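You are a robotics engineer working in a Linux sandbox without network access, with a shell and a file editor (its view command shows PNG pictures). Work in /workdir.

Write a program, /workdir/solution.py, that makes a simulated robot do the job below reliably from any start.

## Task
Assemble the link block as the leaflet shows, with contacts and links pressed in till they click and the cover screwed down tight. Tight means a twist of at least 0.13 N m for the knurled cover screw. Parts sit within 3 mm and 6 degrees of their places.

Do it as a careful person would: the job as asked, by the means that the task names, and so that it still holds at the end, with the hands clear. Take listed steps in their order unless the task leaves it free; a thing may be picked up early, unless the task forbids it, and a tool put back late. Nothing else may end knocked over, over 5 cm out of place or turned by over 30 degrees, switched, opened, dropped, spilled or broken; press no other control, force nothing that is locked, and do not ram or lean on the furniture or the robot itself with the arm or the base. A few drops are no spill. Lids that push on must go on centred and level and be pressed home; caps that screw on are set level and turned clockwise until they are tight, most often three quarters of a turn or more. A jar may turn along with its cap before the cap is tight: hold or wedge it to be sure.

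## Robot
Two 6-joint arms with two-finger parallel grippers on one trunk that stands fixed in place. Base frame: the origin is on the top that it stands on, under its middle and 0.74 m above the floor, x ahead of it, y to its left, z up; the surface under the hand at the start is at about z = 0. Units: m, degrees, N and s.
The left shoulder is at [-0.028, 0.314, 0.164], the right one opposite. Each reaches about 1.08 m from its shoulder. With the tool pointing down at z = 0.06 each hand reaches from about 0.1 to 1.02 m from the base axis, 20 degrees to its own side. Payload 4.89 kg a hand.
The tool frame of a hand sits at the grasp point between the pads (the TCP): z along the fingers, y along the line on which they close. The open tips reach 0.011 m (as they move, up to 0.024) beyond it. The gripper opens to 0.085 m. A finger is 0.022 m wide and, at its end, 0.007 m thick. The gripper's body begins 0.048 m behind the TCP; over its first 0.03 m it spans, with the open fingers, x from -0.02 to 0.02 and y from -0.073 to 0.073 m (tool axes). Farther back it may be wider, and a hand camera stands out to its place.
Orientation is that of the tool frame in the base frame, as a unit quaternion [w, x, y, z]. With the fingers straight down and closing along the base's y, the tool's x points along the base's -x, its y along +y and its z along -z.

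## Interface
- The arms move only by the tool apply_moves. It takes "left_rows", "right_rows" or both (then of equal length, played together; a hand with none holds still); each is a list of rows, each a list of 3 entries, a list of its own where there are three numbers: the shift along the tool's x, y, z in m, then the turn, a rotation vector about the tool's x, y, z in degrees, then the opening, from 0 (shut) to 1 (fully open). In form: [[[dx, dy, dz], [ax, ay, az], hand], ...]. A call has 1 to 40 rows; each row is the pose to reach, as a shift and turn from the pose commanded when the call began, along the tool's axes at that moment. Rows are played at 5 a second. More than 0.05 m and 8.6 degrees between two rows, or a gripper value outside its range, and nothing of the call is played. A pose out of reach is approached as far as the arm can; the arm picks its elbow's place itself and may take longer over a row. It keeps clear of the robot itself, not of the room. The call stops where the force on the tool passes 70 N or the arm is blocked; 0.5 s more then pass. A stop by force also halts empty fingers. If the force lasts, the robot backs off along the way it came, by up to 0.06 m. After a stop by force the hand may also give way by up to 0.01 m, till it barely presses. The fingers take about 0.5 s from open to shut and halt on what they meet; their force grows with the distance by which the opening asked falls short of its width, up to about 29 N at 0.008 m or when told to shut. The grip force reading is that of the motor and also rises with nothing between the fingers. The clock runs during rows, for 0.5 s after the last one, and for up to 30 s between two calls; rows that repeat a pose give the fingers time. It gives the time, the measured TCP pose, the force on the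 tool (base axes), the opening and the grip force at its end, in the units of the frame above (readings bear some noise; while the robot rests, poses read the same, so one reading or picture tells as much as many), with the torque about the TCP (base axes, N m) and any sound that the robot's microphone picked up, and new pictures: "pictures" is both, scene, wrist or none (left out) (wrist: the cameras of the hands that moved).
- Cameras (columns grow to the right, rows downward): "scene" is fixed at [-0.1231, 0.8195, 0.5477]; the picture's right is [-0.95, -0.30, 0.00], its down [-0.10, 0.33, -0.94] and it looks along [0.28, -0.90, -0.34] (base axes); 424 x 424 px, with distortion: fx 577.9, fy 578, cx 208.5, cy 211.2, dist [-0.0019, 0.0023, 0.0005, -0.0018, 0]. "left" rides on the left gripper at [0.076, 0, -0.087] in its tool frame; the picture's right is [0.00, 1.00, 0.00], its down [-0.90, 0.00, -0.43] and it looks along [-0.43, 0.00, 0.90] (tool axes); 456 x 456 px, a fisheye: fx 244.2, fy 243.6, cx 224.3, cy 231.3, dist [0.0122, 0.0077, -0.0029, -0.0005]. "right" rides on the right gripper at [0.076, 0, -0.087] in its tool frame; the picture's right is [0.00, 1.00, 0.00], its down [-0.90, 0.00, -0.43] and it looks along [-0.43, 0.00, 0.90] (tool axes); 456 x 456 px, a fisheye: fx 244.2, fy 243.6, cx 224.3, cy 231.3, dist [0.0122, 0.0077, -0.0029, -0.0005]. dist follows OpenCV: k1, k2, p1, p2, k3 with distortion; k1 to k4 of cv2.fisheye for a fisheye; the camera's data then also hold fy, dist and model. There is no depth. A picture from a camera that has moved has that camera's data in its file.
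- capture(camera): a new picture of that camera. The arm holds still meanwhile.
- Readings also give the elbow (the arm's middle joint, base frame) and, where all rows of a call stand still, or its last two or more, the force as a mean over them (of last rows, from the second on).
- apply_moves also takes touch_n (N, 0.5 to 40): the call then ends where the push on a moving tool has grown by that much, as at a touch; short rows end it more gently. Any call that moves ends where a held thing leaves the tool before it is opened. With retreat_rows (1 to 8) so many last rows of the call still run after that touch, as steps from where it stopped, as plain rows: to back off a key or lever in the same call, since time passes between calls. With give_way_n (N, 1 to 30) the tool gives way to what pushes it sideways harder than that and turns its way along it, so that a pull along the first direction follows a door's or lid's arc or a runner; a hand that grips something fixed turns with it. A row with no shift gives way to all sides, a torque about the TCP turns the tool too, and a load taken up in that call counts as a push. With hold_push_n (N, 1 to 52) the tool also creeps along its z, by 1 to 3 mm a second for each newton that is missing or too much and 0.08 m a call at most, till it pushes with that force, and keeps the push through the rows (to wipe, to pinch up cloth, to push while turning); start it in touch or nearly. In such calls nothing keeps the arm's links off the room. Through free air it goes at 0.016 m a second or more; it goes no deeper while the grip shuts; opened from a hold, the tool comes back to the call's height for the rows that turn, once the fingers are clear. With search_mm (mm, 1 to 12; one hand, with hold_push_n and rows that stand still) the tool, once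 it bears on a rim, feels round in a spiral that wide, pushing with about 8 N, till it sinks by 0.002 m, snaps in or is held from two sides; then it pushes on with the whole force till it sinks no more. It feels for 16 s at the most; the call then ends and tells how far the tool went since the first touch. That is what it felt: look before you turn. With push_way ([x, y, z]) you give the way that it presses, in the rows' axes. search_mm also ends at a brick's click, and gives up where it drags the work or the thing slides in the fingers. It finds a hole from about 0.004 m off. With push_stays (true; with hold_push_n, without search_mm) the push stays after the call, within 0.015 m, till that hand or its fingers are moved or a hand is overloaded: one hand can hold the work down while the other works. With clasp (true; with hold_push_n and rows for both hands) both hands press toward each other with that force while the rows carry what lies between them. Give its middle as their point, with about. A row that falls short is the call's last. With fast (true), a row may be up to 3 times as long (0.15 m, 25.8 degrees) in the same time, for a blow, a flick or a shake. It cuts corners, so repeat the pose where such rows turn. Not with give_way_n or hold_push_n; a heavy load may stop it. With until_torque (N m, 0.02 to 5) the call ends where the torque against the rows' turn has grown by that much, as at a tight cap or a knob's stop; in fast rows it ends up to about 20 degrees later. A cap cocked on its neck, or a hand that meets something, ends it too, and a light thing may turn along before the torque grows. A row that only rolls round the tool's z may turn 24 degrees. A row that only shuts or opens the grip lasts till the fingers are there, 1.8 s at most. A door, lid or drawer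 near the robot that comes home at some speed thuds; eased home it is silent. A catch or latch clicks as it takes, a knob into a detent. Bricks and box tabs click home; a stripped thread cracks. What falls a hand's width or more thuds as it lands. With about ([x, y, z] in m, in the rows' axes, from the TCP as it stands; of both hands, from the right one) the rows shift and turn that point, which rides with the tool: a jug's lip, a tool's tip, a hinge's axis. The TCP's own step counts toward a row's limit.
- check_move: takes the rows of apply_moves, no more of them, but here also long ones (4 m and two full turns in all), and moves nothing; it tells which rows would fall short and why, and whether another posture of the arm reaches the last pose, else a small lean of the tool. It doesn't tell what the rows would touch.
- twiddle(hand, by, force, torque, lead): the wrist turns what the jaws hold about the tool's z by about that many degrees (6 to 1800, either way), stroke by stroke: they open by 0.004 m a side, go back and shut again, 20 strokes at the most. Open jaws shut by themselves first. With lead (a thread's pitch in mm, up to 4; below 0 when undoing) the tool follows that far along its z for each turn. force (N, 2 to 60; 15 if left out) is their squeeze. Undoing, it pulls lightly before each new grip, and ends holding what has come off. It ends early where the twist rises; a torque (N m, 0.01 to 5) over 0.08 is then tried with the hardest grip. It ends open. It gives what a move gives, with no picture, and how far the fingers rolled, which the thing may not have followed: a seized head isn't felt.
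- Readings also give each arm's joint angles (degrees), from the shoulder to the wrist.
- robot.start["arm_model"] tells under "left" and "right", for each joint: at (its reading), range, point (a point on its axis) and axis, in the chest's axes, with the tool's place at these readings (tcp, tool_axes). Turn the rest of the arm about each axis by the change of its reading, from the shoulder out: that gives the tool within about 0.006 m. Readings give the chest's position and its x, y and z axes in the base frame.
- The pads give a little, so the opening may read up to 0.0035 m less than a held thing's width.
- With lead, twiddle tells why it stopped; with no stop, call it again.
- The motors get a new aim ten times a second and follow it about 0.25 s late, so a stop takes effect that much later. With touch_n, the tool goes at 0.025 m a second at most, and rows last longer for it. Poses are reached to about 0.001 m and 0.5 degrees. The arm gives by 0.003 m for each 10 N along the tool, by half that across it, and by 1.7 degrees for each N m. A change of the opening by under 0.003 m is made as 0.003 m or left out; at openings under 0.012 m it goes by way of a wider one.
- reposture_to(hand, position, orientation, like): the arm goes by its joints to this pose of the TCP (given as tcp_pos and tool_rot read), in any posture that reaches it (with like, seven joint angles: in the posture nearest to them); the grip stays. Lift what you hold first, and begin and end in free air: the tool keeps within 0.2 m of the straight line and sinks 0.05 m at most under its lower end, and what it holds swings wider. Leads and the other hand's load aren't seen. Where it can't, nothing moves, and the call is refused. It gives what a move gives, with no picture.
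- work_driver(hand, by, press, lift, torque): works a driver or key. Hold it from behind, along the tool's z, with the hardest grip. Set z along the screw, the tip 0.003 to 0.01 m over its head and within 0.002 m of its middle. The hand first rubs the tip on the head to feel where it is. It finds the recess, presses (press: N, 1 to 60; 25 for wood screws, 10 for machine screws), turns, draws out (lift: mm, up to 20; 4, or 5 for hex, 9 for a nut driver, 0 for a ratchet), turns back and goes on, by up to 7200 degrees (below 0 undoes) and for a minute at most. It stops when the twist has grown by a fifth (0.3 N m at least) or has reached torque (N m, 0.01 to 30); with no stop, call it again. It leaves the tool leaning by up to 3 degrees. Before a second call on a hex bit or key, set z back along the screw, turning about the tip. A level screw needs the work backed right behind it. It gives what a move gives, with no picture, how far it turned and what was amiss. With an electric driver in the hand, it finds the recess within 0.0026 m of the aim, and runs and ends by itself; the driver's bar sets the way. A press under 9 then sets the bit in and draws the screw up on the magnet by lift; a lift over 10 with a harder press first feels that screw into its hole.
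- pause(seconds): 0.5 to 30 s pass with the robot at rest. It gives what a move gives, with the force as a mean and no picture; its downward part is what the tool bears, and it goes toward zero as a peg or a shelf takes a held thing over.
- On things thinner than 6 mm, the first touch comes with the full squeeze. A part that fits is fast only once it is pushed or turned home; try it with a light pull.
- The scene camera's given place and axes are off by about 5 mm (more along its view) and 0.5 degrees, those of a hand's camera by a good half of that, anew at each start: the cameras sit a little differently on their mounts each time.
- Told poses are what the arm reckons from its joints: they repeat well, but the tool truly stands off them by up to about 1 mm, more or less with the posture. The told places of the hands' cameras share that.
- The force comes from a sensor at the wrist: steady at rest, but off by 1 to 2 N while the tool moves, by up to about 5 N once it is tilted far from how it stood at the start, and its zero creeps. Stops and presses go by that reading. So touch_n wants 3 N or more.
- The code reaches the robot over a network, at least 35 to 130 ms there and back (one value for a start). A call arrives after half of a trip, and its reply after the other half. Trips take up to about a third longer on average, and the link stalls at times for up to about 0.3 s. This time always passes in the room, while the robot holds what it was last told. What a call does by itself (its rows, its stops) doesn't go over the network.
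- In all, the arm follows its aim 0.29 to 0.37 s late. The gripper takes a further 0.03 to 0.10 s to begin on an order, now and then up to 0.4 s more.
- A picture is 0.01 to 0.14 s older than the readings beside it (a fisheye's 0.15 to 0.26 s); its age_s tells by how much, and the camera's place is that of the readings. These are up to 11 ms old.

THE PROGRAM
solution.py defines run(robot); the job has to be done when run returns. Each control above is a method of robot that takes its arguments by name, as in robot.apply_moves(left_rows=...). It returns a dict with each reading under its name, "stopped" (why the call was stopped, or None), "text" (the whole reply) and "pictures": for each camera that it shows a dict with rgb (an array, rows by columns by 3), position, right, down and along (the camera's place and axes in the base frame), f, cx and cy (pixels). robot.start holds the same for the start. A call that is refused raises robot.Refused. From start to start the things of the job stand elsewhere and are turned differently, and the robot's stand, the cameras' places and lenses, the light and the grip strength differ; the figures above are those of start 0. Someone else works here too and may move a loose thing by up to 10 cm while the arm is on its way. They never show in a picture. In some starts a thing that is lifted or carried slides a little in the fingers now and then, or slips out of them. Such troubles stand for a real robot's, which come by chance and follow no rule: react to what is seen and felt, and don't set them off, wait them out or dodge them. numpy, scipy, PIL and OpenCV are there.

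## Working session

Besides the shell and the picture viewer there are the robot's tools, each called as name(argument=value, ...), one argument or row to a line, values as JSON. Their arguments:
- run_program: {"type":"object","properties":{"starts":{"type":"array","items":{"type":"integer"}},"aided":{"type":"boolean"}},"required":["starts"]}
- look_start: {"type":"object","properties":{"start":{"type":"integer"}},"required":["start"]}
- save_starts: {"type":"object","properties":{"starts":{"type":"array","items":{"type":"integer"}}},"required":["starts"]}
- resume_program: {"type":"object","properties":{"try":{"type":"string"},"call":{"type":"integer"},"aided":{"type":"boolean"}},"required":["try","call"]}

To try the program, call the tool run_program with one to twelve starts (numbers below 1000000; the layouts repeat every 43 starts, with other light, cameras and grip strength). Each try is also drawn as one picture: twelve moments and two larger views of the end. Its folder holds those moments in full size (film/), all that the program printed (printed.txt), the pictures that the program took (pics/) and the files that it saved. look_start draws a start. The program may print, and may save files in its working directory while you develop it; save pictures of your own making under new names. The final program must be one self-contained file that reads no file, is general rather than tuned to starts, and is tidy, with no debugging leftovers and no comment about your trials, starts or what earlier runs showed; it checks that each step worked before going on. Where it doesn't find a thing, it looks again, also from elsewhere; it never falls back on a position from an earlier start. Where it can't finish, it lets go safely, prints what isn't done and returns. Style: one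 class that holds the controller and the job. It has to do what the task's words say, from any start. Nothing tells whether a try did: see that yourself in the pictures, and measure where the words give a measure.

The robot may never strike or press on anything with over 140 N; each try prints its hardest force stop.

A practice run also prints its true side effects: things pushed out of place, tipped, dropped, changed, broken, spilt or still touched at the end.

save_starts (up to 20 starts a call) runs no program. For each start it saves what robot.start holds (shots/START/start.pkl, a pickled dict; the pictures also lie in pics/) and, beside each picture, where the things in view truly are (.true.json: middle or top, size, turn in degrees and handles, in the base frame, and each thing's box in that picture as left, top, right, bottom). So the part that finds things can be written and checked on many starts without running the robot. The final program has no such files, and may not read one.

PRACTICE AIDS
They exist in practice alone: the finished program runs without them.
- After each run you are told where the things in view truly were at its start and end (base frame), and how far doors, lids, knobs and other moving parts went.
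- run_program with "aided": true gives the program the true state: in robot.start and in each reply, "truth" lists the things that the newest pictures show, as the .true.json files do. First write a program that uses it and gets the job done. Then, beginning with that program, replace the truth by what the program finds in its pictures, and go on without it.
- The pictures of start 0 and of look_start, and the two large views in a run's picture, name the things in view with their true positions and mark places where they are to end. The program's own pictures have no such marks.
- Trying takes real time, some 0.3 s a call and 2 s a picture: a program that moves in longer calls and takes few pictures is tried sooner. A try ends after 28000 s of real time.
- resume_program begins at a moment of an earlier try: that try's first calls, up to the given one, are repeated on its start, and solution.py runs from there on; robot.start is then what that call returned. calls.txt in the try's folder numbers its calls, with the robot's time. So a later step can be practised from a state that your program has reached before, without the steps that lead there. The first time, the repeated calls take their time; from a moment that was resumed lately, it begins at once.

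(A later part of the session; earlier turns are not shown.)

```bash
cd /workdir && sed -n 1,420p dev/final.py
```

```text
"""Assembles the link block: contacts, links, barriers, cover and cover screws.

The left arm does the work and finds everything with its wrist camera; the right
arm is folded out of its way. A thing's pose is (x, y, z, yaw), its frame has x
pointing away from the robot, and a hand pose is (x, y, z, yaw, lean) of the
point between the fingertips. Units are m, N and degrees.
"""
from itertools import product
from types import SimpleNamespace

import cv2
import numpy as np
from scipy.optimize import least_squares, linear_sum_assignment
from scipy.spatial.transform import Rotation

TIP = 0.0238                                  # fingertips beyond the TCP
CAMERA = np.array([0.076, 0, -0.087 - TIP])   # wrist camera from the fingertips, tool axes
CLEAR = 0.125                                 # fingertip height that clears all the work
HUB = np.array([0.27, -0.2, 0.15])            # free air over the middle of the kit
SLIDE = 0.014                                 # how far a part may have slid down in the fingers
FINE = 0.0006                                 # cell of the maps in which a loose part is measured

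# The kit: places on the base and on the two trays.
SOCKETS = [(x, y) for x in (0.022, -0.022) for y in (0.04, 0, -0.04)]   # back row first
PHASES = {'red': (0, 0.04), 'yellow': (0, 0), 'blue': (0, -0.04)}
GROOVES = [(0, 0.02), (0, -0.02)]
POSTS = [(0, 0.07), (0, -0.07)]
CONTACT_HOLES = [(x, y) for y in (-0.033, 0.033) for x in (0.06, 0, -0.06)]
LINK_SLOTS = [(-0.0526, y) for y in (0.046, 0, -0.046)]
BARRIER_SLOTS = [(0.0497, 0.046), (0.0497, 0.0038)]
SCREW_HOLES = [(0.0235, -0.0442), (0.0776, -0.0442)]

# Shapes, as solids stacked on the z axis: size in x and y, bottom, top, and whether it is round.
SHAPES = {'contact': [(0.012, 0.012, 0, 0.018, 1), (0.013, 0.0165, 0.018, 0.04, 0)],
          'link': [(0.064, 0.003, 0, 0.015, 0), (0.024, 0.014, 0.013, 0.03, 0)],
          'barrier': [(0.076, 0.003, 0, 0.042, 0)],
          'screw': [(0.006, 0.006, 0, 0.009, 1), (0.014, 0.014, 0.009, 0.0125, 1), (0.02, 0.02, 0.0125, 0.0235, 1)],
          'post': [(0.0135, 0.0135, 0.033, 0.073, 1)],
          'base': [(0.084, 0.164, 0, 0.033, 0)],
          'cover': [(0.054, 0.164, 0.022, 0.026, 0), (0.018, 0.018, 0.026, 0.041, 1)],
          'stand': [(0.06, 0.125, 0, 0.022, 0)],
          'right arm': [(0.155, 0.155, 0, 0.12, 1)],
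          'contact tray': [(0.186, 0.130, 0, 0.016, 0)],
          'link tray': [(0.201, 0.136, 0, 0.016, 0)]}
TRAY_TOP = 0.016
COVER_RISE = 0.047   # from its stand to the posts
# How high the foot of each kind of part stands in its tray and in the block.
FEET = {'contact': (0.004, 0.011), 'link': (0.008, 0.035), 'barrier': (0.006, 0.025), 'screw': (0.006, 0.0625)}
# Ways to hold each kind: the line on which the fingers close, the width, the stretch
# of z that they may touch, and the size across.
X, Y, Z = np.eye(3)
HOLDS = {'contact': [(X, 0.013, 0.018, 0.04, 0.022), (Y, 0.0165, 0.018, 0.04, 0.022), (Z, 0.04, 0.02, 0.02, 0.016),
                     (X, 0.012, 0, 0.018, 0.018), (Y, 0.012, 0, 0.018, 0.018)],
         'link': [(X, 0.024, 0.015, 0.03, 0.017), (Y, 0.014, 0.015, 0.03, 0.024), (X, 0.064, 0, 0.015, 0.015),
                  (Z, 0.03, 0.015, 0.015, 0.024)],
         'barrier': [(X, 0.076, 0, 0.042, 0.02), (Y, 0.003, 0.025, 0.042, 0.025), (Z, 0.042, 0.021, 0.021, 0.022)],
         'screw': [(Z, 0.0235, 0.012, 0.012, 0.014)]
         + [(X * np.cos(angle) + Y * np.sin(angle), *hold) for angle in np.radians((0, 45, 90, 135))
            for hold in ((0.02, 0.0125, 0.0235, 0.014), (0.006, 0, 0.009, 0.006))]}

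# Colour, outline and height by which each thing is first picked out, and the widest gap in its colour.
OUTLINES = {'base': ('blue', (0.084, 0.164), 0.033, 0.048),
            'contact tray': ('green', (0.186, 0.130), 0.012, 0.008),
            'link tray': ('green', (0.201, 0.136), 0.012, 0.008),
            'cover': ('amber', (0.054, 0.164), 0.026, 0.028)}
OVERVIEWS = [(0.36, -0.2, 0.23, 0, 0), (0.34, -0.08, 0.28, 0, 0),
             (0.34, -0.3, 0.24, 0, 0), (0.24, -0.2, 0.3, -90, 0)]

# Kinds of model edge, the mix of colours in which each one brightens outward, and
# whether it shows on a thing's near side (1), its far side (-1) or on both (0).
RIM, BROW, FOOT, HOLE, LINE, WARM_RIM, WARM_FOOT, KNOB = range(8)
CHANNELS = np.array([[0.33] * 3, [-0.6] * 3] + [[0.33] * 3] * 3 + [[-0.7, 0, 0.7]] * 2 + [[0.7, 0, -0.7]])
SIDES = np.array([-1, 1, 1, 0, 0, -1, 1, -1])


class LinkBlockAssembler:

    def __init__(self, robot):
        self.robot = robot
        self.state = robot.start
        self.opening = {'left': 0.3, 'right': 0.1}
        self.picture = None
        self.grey = None
        self.mount = np.zeros(6)
        self.level = 0.0
        self.wall = None
        self.models = self.edge_models()
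        self.shoulders = {hand: robot.start['arm_model'][hand]['point'][0][:2] for hand in self.opening}
        self.poses = {'right arm': np.r_[self.shoulders['right'], 0, 0]}
        self.raised = dict.fromkeys(OUTLINES, 0.0)
        self.clicked = False
        self.popped = False
        self.held = None
        self.parts = [SimpleNamespace(kind=kind, tray=tray, slot=slot, place=place, fitted=False, misses=[])
                      for kind, tray, slots, places in (('contact', 'contact tray', CONTACT_HOLES, SOCKETS),
                                                        ('link', 'link tray', LINK_SLOTS, PHASES.values()),
                                                        ('barrier', 'link tray', BARRIER_SLOTS, GROOVES),
                                                        ('screw', 'link tray', SCREW_HOLES, POSTS))
                      for slot, place in zip(slots, places)]
        self.random = np.random.default_rng(0)
        self.aim = {hand: self.tool(hand) for hand in self.opening}

    # ---------------------------------------------------------------- motion

    @staticmethod
    def attitude(yaw, lean):
        """Tool axes; a positive lean tips the wrist toward the camera's side."""
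        return Rotation.from_euler('ZY', [yaw, 180 - lean], degrees=True).as_matrix()

    @staticmethod
    def turn(yaw):
        c, s = np.cos(np.radians(yaw)), np.sin(np.radians(yaw))
        return np.array([[c, -s], [s, c]])

    def tool(self, hand='left'):
        w, x, y, z = self.state[hand + '_tool_rot']
        return np.array(self.state[hand + '_tcp_pos']), Rotation.from_quat([x, y, z, w]).as_matrix()

    def here(self, hand='left'):
        tcp, axes = self.tool(hand)
        yaw = (np.degrees(np.arctan2(-axes[0, 1], axes[1, 1])) + 225) % 360 - 225
        return np.r_[tcp + axes[:, 2] * TIP, yaw, -np.degrees(np.arcsin(axes[2, 0]))]

    def rows(self, path, opening, hand='left'):
        tcp, axes = self.aim[hand]
        rows = []
        for pose in path:
            goal = self.attitude(*pose[3:])
            shift = axes.T @ (pose[:3] - goal[:, 2] * TIP - tcp)
            swing = Rotation.from_matrix(axes.T @ goal).as_rotvec(degrees=True)
            rows.append([shift.tolist(), swing.tolist(), opening])
        return rows

    @staticmethod
    def line(start, goal, step, swing):
        way = np.asarray(goal) - start
        count = int(max(np.linalg.norm(way[:3]) / step, np.linalg.norm(way[3:]) / swing)) + 1
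        return [start + way * (i + 1) / count for i in range(count)]

    def note(self, reply):
        self.state = reply
        self.picture = reply.get('pictures', {}).get('left')
        for line in reply['text'].split('\n'):
            if line.startswith('heard'):
                self.clicked = 'pop' not in line and (self.clicked or 'snap' in line)
                self.popped = self.popped or 'pop' in line
        return reply['stopped']

    def play(self, rows, hand='left', **options):
        """Plays rows and keeps track of the pose that the arm was last told."""
        stopped = self.note(self.robot.apply_moves(**{hand + '_rows': rows}, **options))
        (tcp, axes), (real_tcp, real_axes) = self.aim[hand], self.tool(hand)
        way = axes @ rows[-1][0]
        if stopped and "row's line" in stopped:
            self.aim[hand] = tcp + way * ((real_tcp - tcp) @ way) / (way @ way), axes
        elif stopped or 'hold_push_n' in options or 'out of reach' in self.state['text']:
            self.aim[hand] = real_tcp, real_axes
        else:
            tcp, axes = tcp + way, axes @ Rotation.from_rotvec(rows[-1][1], degrees=True).as_matrix()
            share = 0.25 if np.linalg.norm(way) > 0.005 and 'touch_n' not in options else 0
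            self.aim[hand] = (tcp + share * (real_tcp - tcp),
                              Rotation.from_matrix(np.stack([axes, real_axes])).mean([1 - share, share]).as_matrix())
        if self.held and ('left the tool' in (stopped or '') or self.state['left_opening'] < 0.0015):
            self.held = None
            raise LookupError('it slipped out of the fingers')
        return stopped

    def move(self, goal, look=False, step=0.045, hand='left'):
        """Goes to a hand pose through free air."""
        path = self.line(self.here(hand), goal, step, 8)
        while path:
            part, path = path[:20], path[20:]
            rest = [] if path else part[-1:] * (3 if look else 1)
            options = {'pictures': 'wrist'} if look and not path else {}
            stopped = self.play(self.rows(part + rest, self.opening[hand], hand), hand, **options)
            if stopped and 'left the tool' in stopped:
                path = self.line(self.here(hand), goal, step, 8)
            elif stopped:
                raise RuntimeError(f'the {hand} arm was stopped: {stopped}')

    def rise(self, height=CLEAR):
        pose = self.here()
        if pose[2] < height - 0.004:
            pose[2] = height
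            self.move(pose, step=0.02)

    def travel(self, goal, look=True, height=CLEAR):
        """Goes up, across and down to a hand pose."""
        goal = np.array(goal, float)
        if np.abs(self.here() - goal)[:2].max() > 0.006 or np.abs(self.here() - goal)[3:].max() > 4:
            self.rise(height)
            if goal[2] < height - 0.004:
                self.move(np.r_[goal[:2], height, goal[3:]])
        self.move(goal, look)

    def feel(self, shift, force, step=0.004):
        """Shifts the hand until it meets that force; tells whether it did."""
        way = self.aim['left'][1].T @ shift
        count = min(int(np.linalg.norm(way) / step) + 1, 38)
        rows = [[(way * min(i + 1, count) / count).tolist(), [0, 0, 0], self.opening['left']]
                for i in range(count + 1)]
        return bool(self.play(rows, touch_n=force))

    def lower(self, height, force, step=0.004):
        return self.feel([0, 0, height - self.here()[2]], force, step)

    def fingers(self, opening):
        self.opening['left'] = opening
        self.play([[[0, 0, 0], [0, 0, 0], opening]] * 2)
        return self.state['left_opening']

    def reaches(self, *poses):
        """Whether the hand can go through these poses, all within half a turn, with the fingers as they now are."""
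        start, path = self.here(), []
        for pose in poses:
            path += self.line(start, pose, 0.1, 45)
            start = path[-1]
        return 'every row is in reach' in self.robot.check_move(left_rows=self.rows(path, self.opening['left']))['text']

    # ---------------------------------------------------------------- vision

    @staticmethod
    def edge_models():
        """Edge points of each thing: x, y, z, outward normal and kind."""
        def box(centre, size, z, kind, margin=0.0025, pitch=0.004):
            points = []
            for axis in (0, 1):
                half = size[1 - axis] / 2 - margin
                for t in np.linspace(-half, half, int(2 * half / pitch) + 2) if half > 0 else ():
                    for normal in np.eye(2)[[axis, axis]] * [[1], [-1]]:
                        points.append([*(centre + normal * size[axis] / 2 + t * normal[::-1]), z, *normal, kind])
            return points

        def ring(centre, diameter, z, kind):
            angles = np.linspace(0, 2 * np.pi, 20, endpoint=False)
            return [[*(centre + n * diameter / 2), z, *n, kind] for n in np.c_[np.cos(angles), np.sin(angles)]]

        def tray(size):
            return box((0, 0), size, 0.016, RIM, 0.008, 0.006) + box((0, 0), size, 0, FOOT, 0.008, 0.006)

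        models = {
            'base': [box((0, 0), (0.0839, 0.1637), 0.033, kind, 0.005) for kind in (RIM, BROW)]
            + [ring(at, 0.006, 0.073, HOLE) + ring(at, 0.0135, 0.069, WARM_RIM) for at in POSTS]
            + [box(at, (0.0147, 0.018), 0.033, HOLE, 0.003) for at in SOCKETS]
            + [box(at, (0.077, 0.0048), 0.033, HOLE, 0.003, 0.005) for at in GROOVES],
            'contact tray': [tray((0.1858, 0.130))] + [ring(at, 0.0265, 0.016, LINE) for at in CONTACT_HOLES],
            'link tray': [tray((0.2012, 0.136))]
            + [box(at, (0.0686, 0.0186), 0.016, LINE) for at in LINK_SLOTS]
            + [box(at, (0.0809, 0.0078), 0.016, LINE, pitch=0.006) for at in BARRIER_SLOTS]
            + [ring(at, 0.0245, 0.016, LINE) for at in SCREW_HOLES],
            'cover': [box((0, 0), (0.0537, 0.1637), 0.026, WARM_RIM, 0.006),
                      box((0, 0), (0.0537, 0.1637), 0.022, WARM_FOOT, 0.006), ring((0, 0), 0.018, 0.041, KNOB)]}
        return {name: np.vstack(parts) for name, parts in models.items()}

    def camera(self, picture=None, mount=None):
        """A picture with the camera's place corrected for how it sits on its mount."""
        picture = picture or self.picture
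        mount = self.mount if mount is None else mount
        u, _, v = np.linalg.svd(np.stack([picture['right'], picture['down'], picture['along']], 1))
        return dict(picture, place=picture['position'] + u @ v @ mount[:3],
                    axes=u @ v @ Rotation.from_rotvec(mount[3:], degrees=True).as_matrix())

    @staticmethod
    def project(camera, points):
        x, y, z = np.moveaxis((points - camera['place']) @ camera['axes'], -1, 0)
        radius = np.hypot(x, y) + 1e-12
        angle = np.arctan2(radius, z)
        scale = angle * np.polyval([*camera['dist'][3::-1], 1], angle ** 2) / radius
        return np.stack([camera['cx'] + camera['f'] * x * scale, camera['cy'] + camera['fy'] * y * scale], -1)

    @staticmethod
    def in_sight(camera, pixels):
        """Whether pixels lie in the image circle and above the fingers."""
        u, v = pixels[..., 0] - camera['cx'], pixels[..., 1] - camera['cy']
        return (np.hypot(u, v) < 255) & (np.abs(u) < 220) & (v > -227) & (v < 21)

    def colours(self, camera, pixels):
        """Colours at these pixels, with the bench as (1, 1, 1)."""
        pixels = pixels.astype(np.float32)
        return cv2.remap(camera['rgb'].astype(np.float32), pixels[..., 0], pixels[..., 1], cv2.INTER_CUBIC,
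                         borderMode=cv2.BORDER_REPLICATE) / (1 if self.grey is None else self.grey)

    def top_view(self, centre, size, cell, yaw=0):
        """The newest picture laid onto a level plane: colours, what is in sight, and x, y."""
        camera = self.camera()
        spans = [np.arange(-int(s / cell / 2), int(s / cell / 2) + 1) * cell for s in size]
        xy = np.stack(np.meshgrid(*spans, indexing='ij'), -1) @ self.turn(yaw).T + centre[:2]
        pixels = self.project(camera, np.dstack([xy, np.full(xy.shape[:2], centre[2])]))
        return self.colours(camera, pixels), self.in_sight(camera, pixels), xy

    @staticmethod
    def likeness(image, colour):
        """From -1 to 1, how much each pixel has that colour."""
        r, g, b = np.moveaxis(np.log(np.maximum(image, 0) + 0.04), -1, 0)
        margins = {'green': (g - r - 0.12, g - b - 0.02), 'blue': (b - r - 0.25, b - g - 0.12),
                   'amber': (r - b - 0.7, r - g - 0.25), 'brass': (r - b - 0.25, r - g), 'metal': (r - b - 0.25, 1),
                   'red': (r - g - 0.55, 0.4 + b - g), 'yellow': (g - b - 0.6, r - g)}
        return np.clip(np.minimum(*margins[colour]) * 10, -1, 1)

    def rectangles(self, score, size, cell, border, count):
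        """The best places (row, column, yaw, score) for a rectangle with a clear border."""
        reach = int((np.hypot(*size) / 2 + border) / cell) + 2
        grid = np.stack(np.meshgrid(*[np.arange(-reach, reach + 1) * cell] * 2, indexing='ij'), -1)
        yaws, maps = np.arange(-90, 90, 3), []
        for yaw in yaws:
            gap = (np.abs(grid @ self.turn(yaw)) - np.array(size) / 2).max(-1)
            inside = np.clip(0.5 - gap / cell, 0, 1)
            kernel = inside * (1 + (gap > -border)) - (1 - inside) * (gap < border)
            maps.append(cv2.filter2D(score.astype(np.float32), -1, (kernel / np.abs(kernel).sum()).astype(np.float32),
                                     borderType=cv2.BORDER_CONSTANT))
        best, which, places = np.max(maps, 0), np.argmax(maps, 0), []
        for _ in range(count):
            i, j = np.unravel_index(best.argmax(), best.shape)
            places.append((i, j, yaws[which[i, j]], best[i, j]))
            cv2.circle(best, (int(j), int(i)), int(0.7 * min(size) / cell), -1, -1)
        return places

    def placed(self, model, pose):
        return np.c_[model[:, :2] @ self.turn(pose[3]).T, model[:, 2]] + pose[:3]

    def profiles(self, camera, model, pose, reach):
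        """Edge strength across each visible model point, in quarter pixels out to reach."""
        points = self.placed(model, pose)
        outward = np.c_[model[:, 3:5] @ self.turn(pose[3]).T, np.zeros(len(model))]
        pixels, kind = self.project(camera, points), model[:, 5].astype(int)
        facing = ((camera['place'] - points) * outward).sum(1) > 0
        shown = self.in_sight(camera, pixels) & (SIDES[kind] != np.where(facing, -1, 1))
        if shown.sum() < 25:
            return None
        points, outward, pixels, kind = points[shown], outward[shown], pixels[shown], kind[shown]
        along = self.project(camera, points + np.cross(outward, [0, 0, 1e-4])) - pixels
        along /= np.linalg.norm(along, axis=1, keepdims=True)
        normal = along[:, ::-1] * [-1, 1]
        normal *= np.sign((normal * (self.project(camera, points + outward * 1e-4) - pixels)).sum(1))[:, None]
        across = pixels[:, None] + np.arange(-reach - 2, reach + 2.01, 0.25)[:, None] * normal[:, None]
        colour = sum(self.colours(camera, across + k * along[:, None]) for k in (-1.2, 0, 1.2)) / 3
        level = (colour * CHANNELS[kind][:, None]).sum(2)
        before, after = level[:, :-16], level[:, 16:]
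        ridge = 2 * level[:, 8:-8] - np.maximum(before, after) - (before + after) / 2
        strength = np.where((kind == LINE)[:, None], ridge, level[:, 12:-4] - level[:, 4:-12])
        return model[shown], pixels, normal, strength

    def edges(self, camera, model, pose, reach):
        """The picture's edges next to the model's: points, pixels, normals, and how many were sought."""
        found = self.profiles(camera, model, pose, reach)
        if found is None:
            return None
        model, pixels, normal, strength = found
        peak = strength.argmax(1)
        inner = np.clip(peak, 1, strength.shape[1] - 2)
        a, b, c = (strength[np.arange(len(peak)), inner + k] for k in (-1, 0, 1))
        offset = (inner + np.clip(0.5 * (a - c) / np.minimum(a - 2 * b + c, -1e-9), -1, 1)) / 4 - reach
        clear = (peak == inner) & (b > 0.035)
        if clear.sum() < 15:
            return None
        return model[clear], (pixels + offset[:, None] * normal)[clear], normal[clear], (model[:, 3:5] ** 2).sum(0)

    def misfit(self, camera, edges, pose):
        return ((self.project(camera, self.placed(edges[0], pose)) - edges[1]) * edges[2]).sum(1)

    def fit(self, name, pose):
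        """Fits a thing's edges to the newest picture; gives its pose and the share that agree."""
        camera, model, pose = self.camera(), self.models[name], np.array(pose, float)
        height = pose[2]
        grid = np.stack(np.meshgrid(*[np.linspace(-1, 1, n) for n in (17, 17, 1, 9)]), -1).reshape(-1, 4)
        for span in np.array([[0.008, 0.008, 0, 4], [0.002, 0.002, 0, 1]]):
            found = self.profiles(camera, model, pose, 20)
            if found is None:
                return pose, 0
            votes = np.clip(found[3] / 0.1, 0, 1) ** 2 / 2 + np.clip(found[3] / 0.5, 0, 1)
            votes = cv2.GaussianBlur(votes, (0, 0), span[0] * 300, sigmaY=0.01)
            slopes = np.stack([self.misfit(camera, found, pose + d / 100) * 100 for d in np.diag(span)])
            index = np.clip(np.rint((grid @ slopes + 20) * 4).astype(int), 0, votes.shape[1] - 1)
            pose += grid[votes[np.arange(len(votes)), index].sum(1).argmax()] * span
        for reach in (2, 1.5):
            found = self.edges(camera, model, pose, reach)
            if found is None:
                return pose, 0
            stiffness = 1e4 if name == 'cover' else 1000
            pose = least_squares(lambda p: np.r_[self.misfit(camera, found, p), [(p[2] - height) * stiffness] * 4],
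                                 pose, loss='cauchy', f_scale=0.4, x_scale=[1e-3, 1e-3, 1e-3, 1]).x
        agree = np.abs(self.misfit(camera, found, pose)) < 0.8
        return pose, min((found[0][agree, 3:5] ** 2).sum(0) / (found[3] + 5))

    def search(self, name):
        """Looks for a thing all over the newest picture."""
        colour, size, z, gap = OUTLINES[name]
        image, shown, xy = self.top_view(np.array([0.32, -0.22, z + self.raised[name]]), (0.56, 0.8), 0.0025)
        disc = cv2.getStructuringElement(cv2.MORPH_ELLIPSE, (int(gap / 0.0025),) * 2)
        patches = cv2.morphologyEx(np.where(shown, self.likeness(image, colour), -1), cv2.MORPH_CLOSE, disc) * shown
        fits = [self.fit(name, [*xy[i, j], self.level + self.raised[name], yaw + flip])
                for i, j, yaw, score in self.rectangles(patches, size, 0.0025, 0.008, 2)
                for flip in ((0, 180) if name == 'link tray' else (0,)) if score > 0.1]
        pose, share = max(fits, key=lambda f: f[1], default=(None, 0))
        self.log('search', name, pose, share)
        return pose if share > 0.32 else None

    def find(self, name):
        """Finds a thing anew, from one overview after another."""
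        for overview in OVERVIEWS:
            self.travel(overview)
            if self.grey is None:
                image, shown, _ = self.top_view(np.array([0.3, -0.2, 0]), (0.36, 0.6), 0.004)
                light = image[shown].mean(1)
                self.grey = np.median(image[shown][light > np.median(light)], 0)
            pose = self.search(name)
            if pose is not None:
                self.poses[name] = pose
                return
        raise RuntimeError(f'the {name} was not found')

    def confirm(self, name):
        """Measures a thing in the newest picture; false if it has moved and had to be found anew."""
        known = self.poses[name]
        pose, share = self.fit(name, [*known[:2], self.level + self.raised[name], known[3]])
        self.log('confirm', name, pose, share)
        if share < 0.22 or np.abs(pose - known)[:2].max() > 0.005 or abs(pose[3] - known[3]) > 3:
            self.find(name)
            return False
        self.poses[name] = pose
```

```bash
cd /workdir && sed -n 420,820p dev/final.py
```

```text
        self.poses[name] = pose
        return True

    def spot(self, name, at, z, yaw=0, lean=0):
        """The hand pose over a place on a thing."""
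        pose = self.poses[name]
        return np.r_[pose[:2] + self.turn(pose[3]) @ at, pose[2] + z, pose[3] + yaw, lean]

    def hover(self, name, at, z, yaw=0, lean=0, height=CLEAR):
        """Hovers over a place on a thing until the thing is seen to be there."""
        if name not in self.poses:
            self.find(name)
        for _ in range(5):
            self.travel(self.spot(name, at, z, yaw, lean), height=height)
            if self.confirm(name):
                return
        raise RuntimeError(f'the {name} could not be made out from close by')

    def under_camera(self, at, yaw, lean=0, short=0):
        """The place for the fingertips that brings the camera over a place, less so much."""
        offset = (self.attitude(yaw, lean) @ CAMERA)[:2]
        return at - offset * (1 - short / np.linalg.norm(offset))

    def calibrate(self):
        """Finds how the camera sits on the hand, from views of the base on several sides."""
        for _ in range(3):
            self.find('base')
            views = []
            for yaw, lean, z, short in ((0, 0, 0.11, 0.03), (-180, 0, 0.11, 0.03), (-180, 25, 0.14, 0.12),
                                        (-90, 20, 0.11, 0.1), (0, -20, 0.11, 0)):
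                self.travel(self.spot('base', self.under_camera((0, 0), yaw, lean, short), z, yaw, lean), height=z)
                pose = self.search('base')
                edges = pose is not None and self.edges(self.camera(), self.models['base'], pose, 1.5)
                if edges:
                    views.append((self.picture, edges))
            if len(views) < 4:
                continue

            def misfits(x):
                return [self.misfit(self.camera(picture, x[:6]), edges, x[6:]) for picture, edges in views]

            scale = np.array([0.006] * 3 + [0.6] * 3 + [1, 1, 0.003, 1000])
            x = np.r_[self.mount, self.poses['base']]
            for tolerance in (10, 0.4):
                x = least_squares(lambda x: np.concatenate(misfits(x) + [x / scale]), x, loss='cauchy',
                                  f_scale=tolerance, x_scale=[1e-3] * 3 + [1] * 3 + [1e-3] * 3 + [1]).x
            self.log('calibrate', x, [np.median(np.abs(m)) for m in misfits(x)])
            if max(np.median(np.abs(m)) for m in misfits(x)) < 0.7:
                self.mount, self.poses['base'], self.level = x[:6], x[6:], x[8]
                return
        raise RuntimeError('the camera could not be calibrated on the base')

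    def fill(self, at, size):
        """Drops the edges of the base that a part now hides."""
        model = self.models['base']
        self.models['base'] = model[(np.abs(model[:, :2] - at) > np.array(size) / 2).any(1) | (model[:, 5] != HOLE)]

    def log(self, *a):
        pass

    # -------------------------------------------------------------- handling

    def take(self, goal, width, opening, slack=0.0018):
        """Lowers the open hand from its hover, grips a thing of that width and lifts it."""
        self.opening['left'] = opening
        self.move(np.r_[goal[:2], self.here()[2], goal[3:]])
        blocked = self.lower(goal[2], 6) and self.here()[2] > goal[2] + 0.003
        if blocked or abs(self.fingers(0) - width) > min(slack, width / 2):
            self.fingers(opening)
            raise LookupError('the fingers missed it')
        self.held = goal, opening
        self.feel([0, 0, 0.02], 15)
        self.rise()

    def release(self, opening):
        self.held = None
        self.fingers(opening)

    def insert(self, goal, depth, force):
        """Lowers the held part into a place so deep, feeling for the way in; tells whether it is in."""
        self.move(goal + [0, 0, depth + SLIDE, 0, 0], step=0.02)
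        self.lower(goal[2] - 0.006, min(force, 8), 0.003)
        caught = False
        if self.here()[2] > goal[2] + depth / 2:
            caught = 'it sank' in (self.play([[[0, 0, 0], [0, 0, 0], 0]] * 3, hold_push_n=max(force, 9), search_mm=6,
                                             push_way=(self.tool()[1].T @ [0, 0, -1]).tolist()) or '')
        self.log('insert', self.here() - goal, self.clicked, caught)
        return self.here()[2] < goal[2] + (SLIDE if caught else depth / 2)

    def put_back(self):
        """Sets the held part down where it was taken from."""
        goal, opening = self.held
        self.travel(goal + [0, 0, 0.04, 0, 0], look=False)
        self.insert(goal, 0.008, 5)
        self.release(opening)
        self.rise()

    def install(self, name, at, z, yaw, lean, depth, force, view):
        """Carries the held part to its place on a thing and lets go of it there."""
        for _ in range(3):
            self.hover(name, np.add(at, view[:2]), view[2], yaw, lean)
            goal = self.spot(name, at, z, yaw, lean)
            self.move(np.r_[goal[:2], self.here()[2], goal[3:]])
            if self.insert(goal, depth, force):
                return self.release(self.held[1])
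            self.rise()
        self.put_back()
        raise LookupError('it does not go in')

    def press(self, at, top, force):
        """Presses on a part of the block with shut fingertips; gives how far it stands proud."""
        goal = self.spot('base', at, top, -90)
        above = goal + [0, 0, 0.016, 0, 0]
        self.rise(above[2])
        self.opening['left'] = 0
        self.move(above)
        self.lower(goal[2] - 0.014, force, 0.002)
        proud = self.here()[2] - goal[2]
        self.log('press', proud, self.clicked)
        self.move(above, step=0.01)
        return proud

    def click_home(self, part):
        top = FEET[part.kind][1] + SHAPES[part.kind][-1][3]
        for force in (30, 40):
            proud = self.press(part.place, top, force)
            if self.clicked and proud < 0.0025:
                break
        if abs(proud) > 0.0028:
            raise LookupError('it is not home')

    # --------------------------------------------- a part that has gone astray

    @staticmethod
    def corners(kind):
        """The corners of each solid of a shape, eight round for a round one."""
        angles = np.radians(np.arange(22.5, 360, 45))
        outlines = np.array([[-1, -1], [-1, 1], [1, 1], [1, -1]] * 2), 1.04 * np.c_[np.cos(angles), np.sin(angles)]
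        return np.array([[(*(point * (x, y) / 2), z) for point in outlines[shape] for z in (bottom, top)]
                         for x, y, bottom, top, shape in SHAPES[kind]])

    def frame(self, name, at=(0, 0), z=0, yaw=0):
        """The axes and origin of a shape that stands upright on a thing."""
        spot = self.spot(name, at, z, yaw)
        return Rotation.from_euler('z', spot[3], degrees=True).as_matrix(), spot[:3]

    def solids(self, kind, frame):
        return list(self.corners(kind) @ frame[0].T + frame[1])

    def things(self, *names):
        return [solid for name in names for solid in self.solids(name, self.frame(name))]

    def seats(self, part):
        """A part's frames in its tray and in the block."""
        in_tray, in_block = FEET[part.kind]
        return self.frame(part.tray, part.slot, in_tray), self.frame('base', part.place, in_block)

    def standing(self, but):
        """The solids of the right arm's foot, the cover, the posts and all parts but one."""
        return sum([self.solids('post', self.frame('base', at)) for at in POSTS]
                   + [self.solids(part.kind, self.seats(part)[part.fitted]) for part in self.parts if part is not but],
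                   self.things('cover', 'right arm'))

    def bounds(self):
        """How far the kit reaches ahead and to the left."""
        return self.things('base')[0][:, 0].max() + 0.01, self.things('contact tray')[0][:, 1].max()

    @staticmethod
    def paint(image, outlines, value):
        """Fills the hull of each set of (row, column) points."""
        for points in outlines:
            hull = cv2.convexHull(np.rint(points[:, ::-1] * 16).astype(np.int32))
            cv2.fillConvexPoly(image, hull, value, shift=4)
        return image

    def relief(self, solids):
        """A function that gives the height of bench, trays, base and these solids under any points."""
        heights, corner = np.full((1000, 1100), self.level, np.float32), np.array([-0.1, -0.7])
        solids = solids + self.things('base', 'contact tray', 'link tray', 'stand')
        for solid in sorted(solids, key=lambda solid: solid[:, 2].max()):
            self.paint(heights, [(solid[:, :2] - corner) * 1000], float(solid[:, 2].max()))

        def height(points):
            cells = np.clip(np.rint((points[..., :2] - corner) * 1000).astype(int), 0, (999, 1099))
            return heights[cells[..., 0], cells[..., 1]]
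        return height

    def evidence(self, part, centre, size, cell):
        """Where the newest picture shows the part's colours (1), shows others (-1) or may hide it (0).

        Also gives a function that finds points in that map, and the map's x, y."""
        image, shown, xy = self.top_view(np.r_[centre[:2], TRAY_TOP], size, cell)
        eye = self.camera()['place']

        def cells(points):
            spread = (eye[2] - TRAY_TOP) / (eye[2] - points[..., 2:])
            return (eye[:2] + (points[..., :2] - eye[:2]) * spread - xy[0, 0]) / cell

        def covered(solids, margin):
            mask = self.paint(np.zeros(shown.shape, np.uint8), map(cells, solids), 1)
            return cv2.dilate(mask, np.ones((2 * round(margin / cell) + 1,) * 2)) > 0

        image = cv2.GaussianBlur(image, (0, 0), 0.7)
        light = image.mean(-1)
        shown &= ~covered(self.standing(part), 3 * cell)
        if part.kind == 'barrier':
            tint = np.ptp(np.log(np.maximum(image, 0) + 0.04), axis=-1)
            kit = covered(self.things('base', 'contact tray', 'link tray'), 0.002)
            bench = np.float32(shown & ~kit)
            kit = cv2.erode(np.uint8(kit), np.ones((2 * round(0.004 / cell) + 1,) * 2))
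            level = np.log(np.maximum(light, 0.05)).astype(np.float32)
            around = [cv2.GaussianBlur(layer, (0, 0), 0.02 / cell) + 1e-6 for layer in (level * bench, bench)]
            score = np.where(kit, light * 10 - 2, (level - around[0] / around[1]) * 14 - 1.1)
            score = np.clip(np.minimum(2 - tint * 10, score), -1, 1) * (kit + 0.45 * bench)
        else:
            score = np.maximum(self.likeness(image, 'metal'), np.clip(light * 10 - 14.5, -1, 1))
            if part.kind == 'contact':
                score = cv2.morphologyEx(score, cv2.MORPH_CLOSE, np.ones((int(0.005 / cell),) * 2))
            if part.kind == 'link':
                off_base = ~covered(self.things('base'), 0.003)
                score = np.maximum(score, np.minimum(self.likeness(image, 'blue'), off_base))
        return (score * shown).astype(np.float32), cells, xy

    def settle(self, part, views, guess):
        """Fits a part's silhouette to several views; gives its frame and how well it fits."""
        middle = np.array([0, 0, SHAPES[part.kind][-1][3] / 2])
        corners = self.corners(part.kind) - middle
        area = np.ptp(corners, axis=1)[:, 0] @ np.ptp(corners, axis=1)[:, 2] / FINE ** 2
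        ground = self.relief([])

        def covers(score, outlines):
            return cv2.sumElems(score * self.paint(np.zeros(score.shape, np.uint8), outlines, 1))[0] / area

        def rate(poses):
            axes = Rotation.from_rotvec(poses[:, 3:]).as_matrix()
            points = np.einsum('nij,skj->nski', axes, corners) + poses[:, None, None, :3]
            floor = ground(points)
            gap = (points[..., 2] - floor).min((1, 2))
            for _, seat in self.seats(part):
                seated = np.linalg.norm((poses[:, :3] - axes @ middle - seat)[:, :2], axis=1) < 0.006
                gap = np.where(seated, np.minimum(points[..., 2].min((1, 2)) - seat[2], np.maximum(gap, 0)), gap)
            points[..., 2] = np.maximum(points[..., 2], floor)
            match = np.mean([[covers(score, outlines) for outlines in cells(points)] for score, cells, _ in views], 0)
            flat = np.exp((np.abs(axes[:, 2]).max(1) - 1) / 0.005)
            return match - 0.08 * np.tanh(np.abs(gap) / 0.004) + 15 * np.minimum(gap, 0) + 0.05 * flat

        places = np.c_[self.random.uniform(-0.025, 0.025, (8000, 2)) + guess, self.random.uniform(0, 0.08, 8000)]
        support = sum(cv2.remap(cv2.GaussianBlur(np.maximum(score, 0), (0, 0), middle[2] / 2 / FINE),
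                                *cells(places[None]).astype(np.float32).T[::-1], cv2.INTER_LINEAR)
                      for score, cells, _ in views)
        poses = np.c_[self.random.normal(0, 0.005, (3000, 3)) + places[support.argmax()],
                      Rotation.random(3000, self.random).as_rotvec()]
        scores = rate(poses)
        for count, size in zip(np.geomspace(100, 4, 30).astype(int), np.geomspace(1, 0.05, 30)):
            steps = self.random.normal(0, size, (count * 14, 6)) * (self.random.random((count * 14, 6)) < 0.5)
            steps[::14] = 0
            poses = np.repeat(poses[np.argsort(-scores)[:count]], 14, 0)
            turns = Rotation.from_rotvec(poses[:, 3:]) * Rotation.from_rotvec(steps[:, 3:] * 0.5)
            poses = np.c_[poses[:, :3] + steps[:, :3] * 0.005, turns.as_rotvec()]
            scores = rate(poses).reshape(count, 14)
            poses, scores = poses.reshape(count, 14, 6)[np.arange(count), scores.argmax(1)], scores.max(1)
        best = poses[scores.argmax()]
        axes = Rotation.from_rotvec(best[3:]).as_matrix()
        points = corners @ axes.T + best[:3]
        return (axes, best[:3] - axes @ middle), np.mean([covers(np.clip(score * 2.5, -1, 1), cells(points))
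                                                          for score, cells, _ in views])

    def look_at(self, spot, offset, z):
        """Takes a picture of a spot, with the camera as near to that offset from it as it can be."""
        view = np.r_[self.under_camera(spot + offset, -90, 20), z, -90, 20]
        view[:2] = np.clip(view[:2], (0.1, self.wall + 0.045), (self.bounds()[0], 0.1))
        for _ in range(8):
            if self.reaches(view + [0, 0, 0.02, 0, 0], view):
                break
            view[:2] += (HUB[:2] - view[:2]) / 6
        self.travel(view, height=min(z, CLEAR))

    def locate(self, part, near):
        """Finds a part wherever it lies, trying what is nearest first."""
        self.opening['left'] = 0
        size = (2 * np.abs(self.corners(part.kind)).max() + 0.06,) * 2
        tried = []
        for overview in [None] + OVERVIEWS:
            if overview:
                self.travel(overview)
            else:
                self.look_at(near, (0, 0.06), 0.17)
            score, _, xy = self.evidence(part, (0.32, -0.22), (0.6, 0.72), 0.0015)
            patches = cv2.morphologyEx((score > 0).astype(np.uint8), cv2.MORPH_OPEN, np.ones((3, 3)))
            _, _, stats, middles = cv2.connectedComponentsWithStats(patches)
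            spots = [xy[int(row), int(column)] for (column, row), area in zip(middles[1:], stats[1:, 4]) if area > 30]
            spots = [spot for spot in spots if all(np.linalg.norm(spot - other) > 0.02 for other in tried)]
            for spot in sorted(spots, key=lambda spot: np.linalg.norm(spot - near))[:2]:
                views = []
                for offset in ((-0.11, 0.04), (0, 0.13), (0.11, 0.04)):
                    self.look_at(spot, offset, 0.11)
                    views.append(self.evidence(part, spot, size, FINE))
                frame, match = self.settle(part, views, spot)
                self.log('locate', spot, frame[1], frame[0][:, 2], frame[0][:, 0], match)
                if match > 0.28:
                    return frame
                tried.append(spot)
        raise RuntimeError(f'a {part.kind} that went astray was not found')

    @staticmethod
    def retraction(width):
        """How far the fingertips stand back when they are so far apart."""
        return 0.0128 * (max(width - 0.012, 0) / 0.073) ** 2

    def hand_points(self, width):
        """Points on the outside of the hand as it opens from a grip so wide: tool axes, from the fingertips."""
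        side, end, points = width / 2, self.retraction(width), []
        for xs, ys, backs, pitch in (((-0.011, 0.011), (side + 0.001, side + 0.012), (end, end + 0.007), 0.003),
                                     ((-0.011, 0.011), (side + 0.001, side + 0.02), (end + 0.007, 0.04), 0.004),
                                     ((-0.02, 0.02), (side, side + 0.035), (0.04, 0.06), 0.005),
                                     ((-0.02, 0.02), (0, 0.073), (0.06, 0.102), 0.006),
                                     ((-0.04, 0.04), (0, 0.04), (0.102, 0.3), 0.01),
                                     ((0.06, 0.092), (0, 0.016), (0.104, 0.14), 0.006)):
            grid = np.stack(np.meshgrid(*[np.linspace(a, b, int((b - a) / pitch) + 2) for a, b in (xs, ys, backs)],
                                        indexing='ij'), -1)
            points += [face.reshape(-1, 3) * (1, sign, -1) for face in (grid[0], grid[-1], grid[:, :, 0])
                       for sign in (1, -1)]
        return np.vstack(points)

    def forearm_height(self, pose):
        """How low the forearm's end comes; it dips when the wrist leans toward the shoulder."""
        along = self.attitude(*pose[3:])[:, 2]
        wrist = pose[:3] - 0.266 * along
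        outward = wrist[:2] - self.shoulders['left']
        return wrist[2] - 0.1 * np.sin(np.arctan2(along[:2] @ outward / np.linalg.norm(outward), -along[2])) - 0.06

    def clearance(self, part, width, own=(), lying=None):
        """A function that tells how much higher a hand pose has to be to touch nothing.

        Beyond the kit, only the room about a part that lies there counts as free."""
        height, points = self.relief(self.standing(part) + list(own)), self.hand_points(width)
        margins = 0.0007 - 0.04 * (points[:, 2] + self.retraction(width))
        tallest = max(0.075, 0.048 + self.raised['cover'])
        ahead, left = self.bounds()
        if lying is not None:
            ahead, left = np.maximum((ahead, left), np.vstack(self.solids(part.kind, lying)).max(0)[:2] + 0.025)

        def shortfall(pose):
            world = points @ self.attitude(*pose[3:]).T + pose[:3]
            x, y, z = world.T
            beyond = np.maximum.reduce([(x - ahead) * 2, (y < self.wall + 0.002) * 0.5, (y > left) * 0.09])
            floor = np.maximum(height(world), np.where(beyond > 0, beyond, -1))
            return max((floor + margins - z).max(), tallest - self.forearm_height(pose), 0)
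        return shortfall

    def grips(self, part, frame):
        """Clear ways to grip a part as it lies, and how each would hold it once the fingers have squared it."""
        axes, origin = frame
        if part.kind == 'screw' and abs(axes[2, 2]) < 0.95:
            axes = axes @ Rotation.from_euler('z', np.arctan2(-axes[2, 0], axes[2, 1])).as_matrix()
        grips, skews = [], (0, 22, -22, 45, -45)[:5 if part.kind == 'screw' else 3]
        for (way, width, bottom, top, girth), skew in product(HOLDS[part.kind], skews):
            closing = axes @ way
            yaw = np.degrees(np.arctan2(-closing[0], closing[1])) + skew
            squaring = Rotation.align_vectors([self.attitude(yaw, 0)[:, 1]], [closing])[0]
            span = width * np.cos(squaring.magnitude()) + girth * np.sin(squaring.magnitude())
            if abs(closing[2]) > 0.55 or span > 0.08:
                continue
            held = squaring.as_matrix() @ axes
            foot = origin + (axes - held)[:, 2] * (bottom + top) / 2
            line = foot + np.outer(np.linspace(bottom, top, 15), held[:, 2])
            wider = [solid for solid in self.solids(part.kind, frame) if np.ptp(solid @ closing) > width + 0.003]
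            shortfall, end = self.clearance(part, max(span, width), wider, frame), self.retraction(width)
            stations = np.arange(bottom - 0.004, top + 0.005, 0.004) if top > bottom else [top]
            for flip, lean, z in product((0, 180), range(-50, 46, 5), stations):
                tool = self.attitude(yaw + flip, lean)
                pose = np.r_[foot + held[:, 2] * z + tool[:, 2] * (end + 0.004), (yaw + flip + 225) % 360 - 225, lean]
                pose[2] += shortfall(pose)
                x, _, along = ((line - pose[:3]) @ tool).T
                inside = np.clip(np.minimum(0.011 - np.abs(x), -along - end) / 0.003, 0, 1)
                firmness = min(inside.mean() * max(top - bottom, 0.008) / 0.01, 1)
                if firmness > 0.3:
                    grips.append(SimpleNamespace(pose=pose, width=width, opening=min((span + 0.01) / 0.085, 1),
                                                 merit=firmness - squaring.magnitude() - lean ** 2 / 20000,
                                                 skew=skew, axes=tool.T @ held, foot=tool.T @ (foot - pose[:3])))
        return grips

    def transfers(self, part, grips, targets, allowance):
        """Grips that can bring a part to within so much above one of these frames, best first, with the end pose."""
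        options, shortfalls = [], {}
        for grip, (target, origin) in product(grips, targets):
            tool = target @ grip.axes.T
            lean = np.degrees(np.arctan2(-tool[2, 0], -tool[2, 2]))
            if abs(tool[2, 1]) < 0.05 and -55 < lean < 50:
                yaw = (np.degrees(np.arctan2(-tool[0, 1], tool[1, 1])) + 225) % 360 - 225
                end = np.r_[origin - tool @ grip.foot, yaw, np.clip(lean, -50, 45)]
                merit = grip.merit - lean ** 2 / 20000 - abs(yaw - grip.pose[3]) / 2000 + min(target[2, 2], 0)
                options.append((merit - part.misses.count(grip.width) / 2 + self.random.normal(0, 0.03), grip, end))
        for _, grip, end in sorted(options, key=lambda option: -option[0]):
            if grip.width not in shortfalls:
                shortfalls[grip.width] = self.clearance(part, grip.width)
            lift = shortfalls[grip.width](end)
            if lift <= allowance:
                yield grip, end + [0, 0, lift, 0, 0]

    def approach(self, pose):
```

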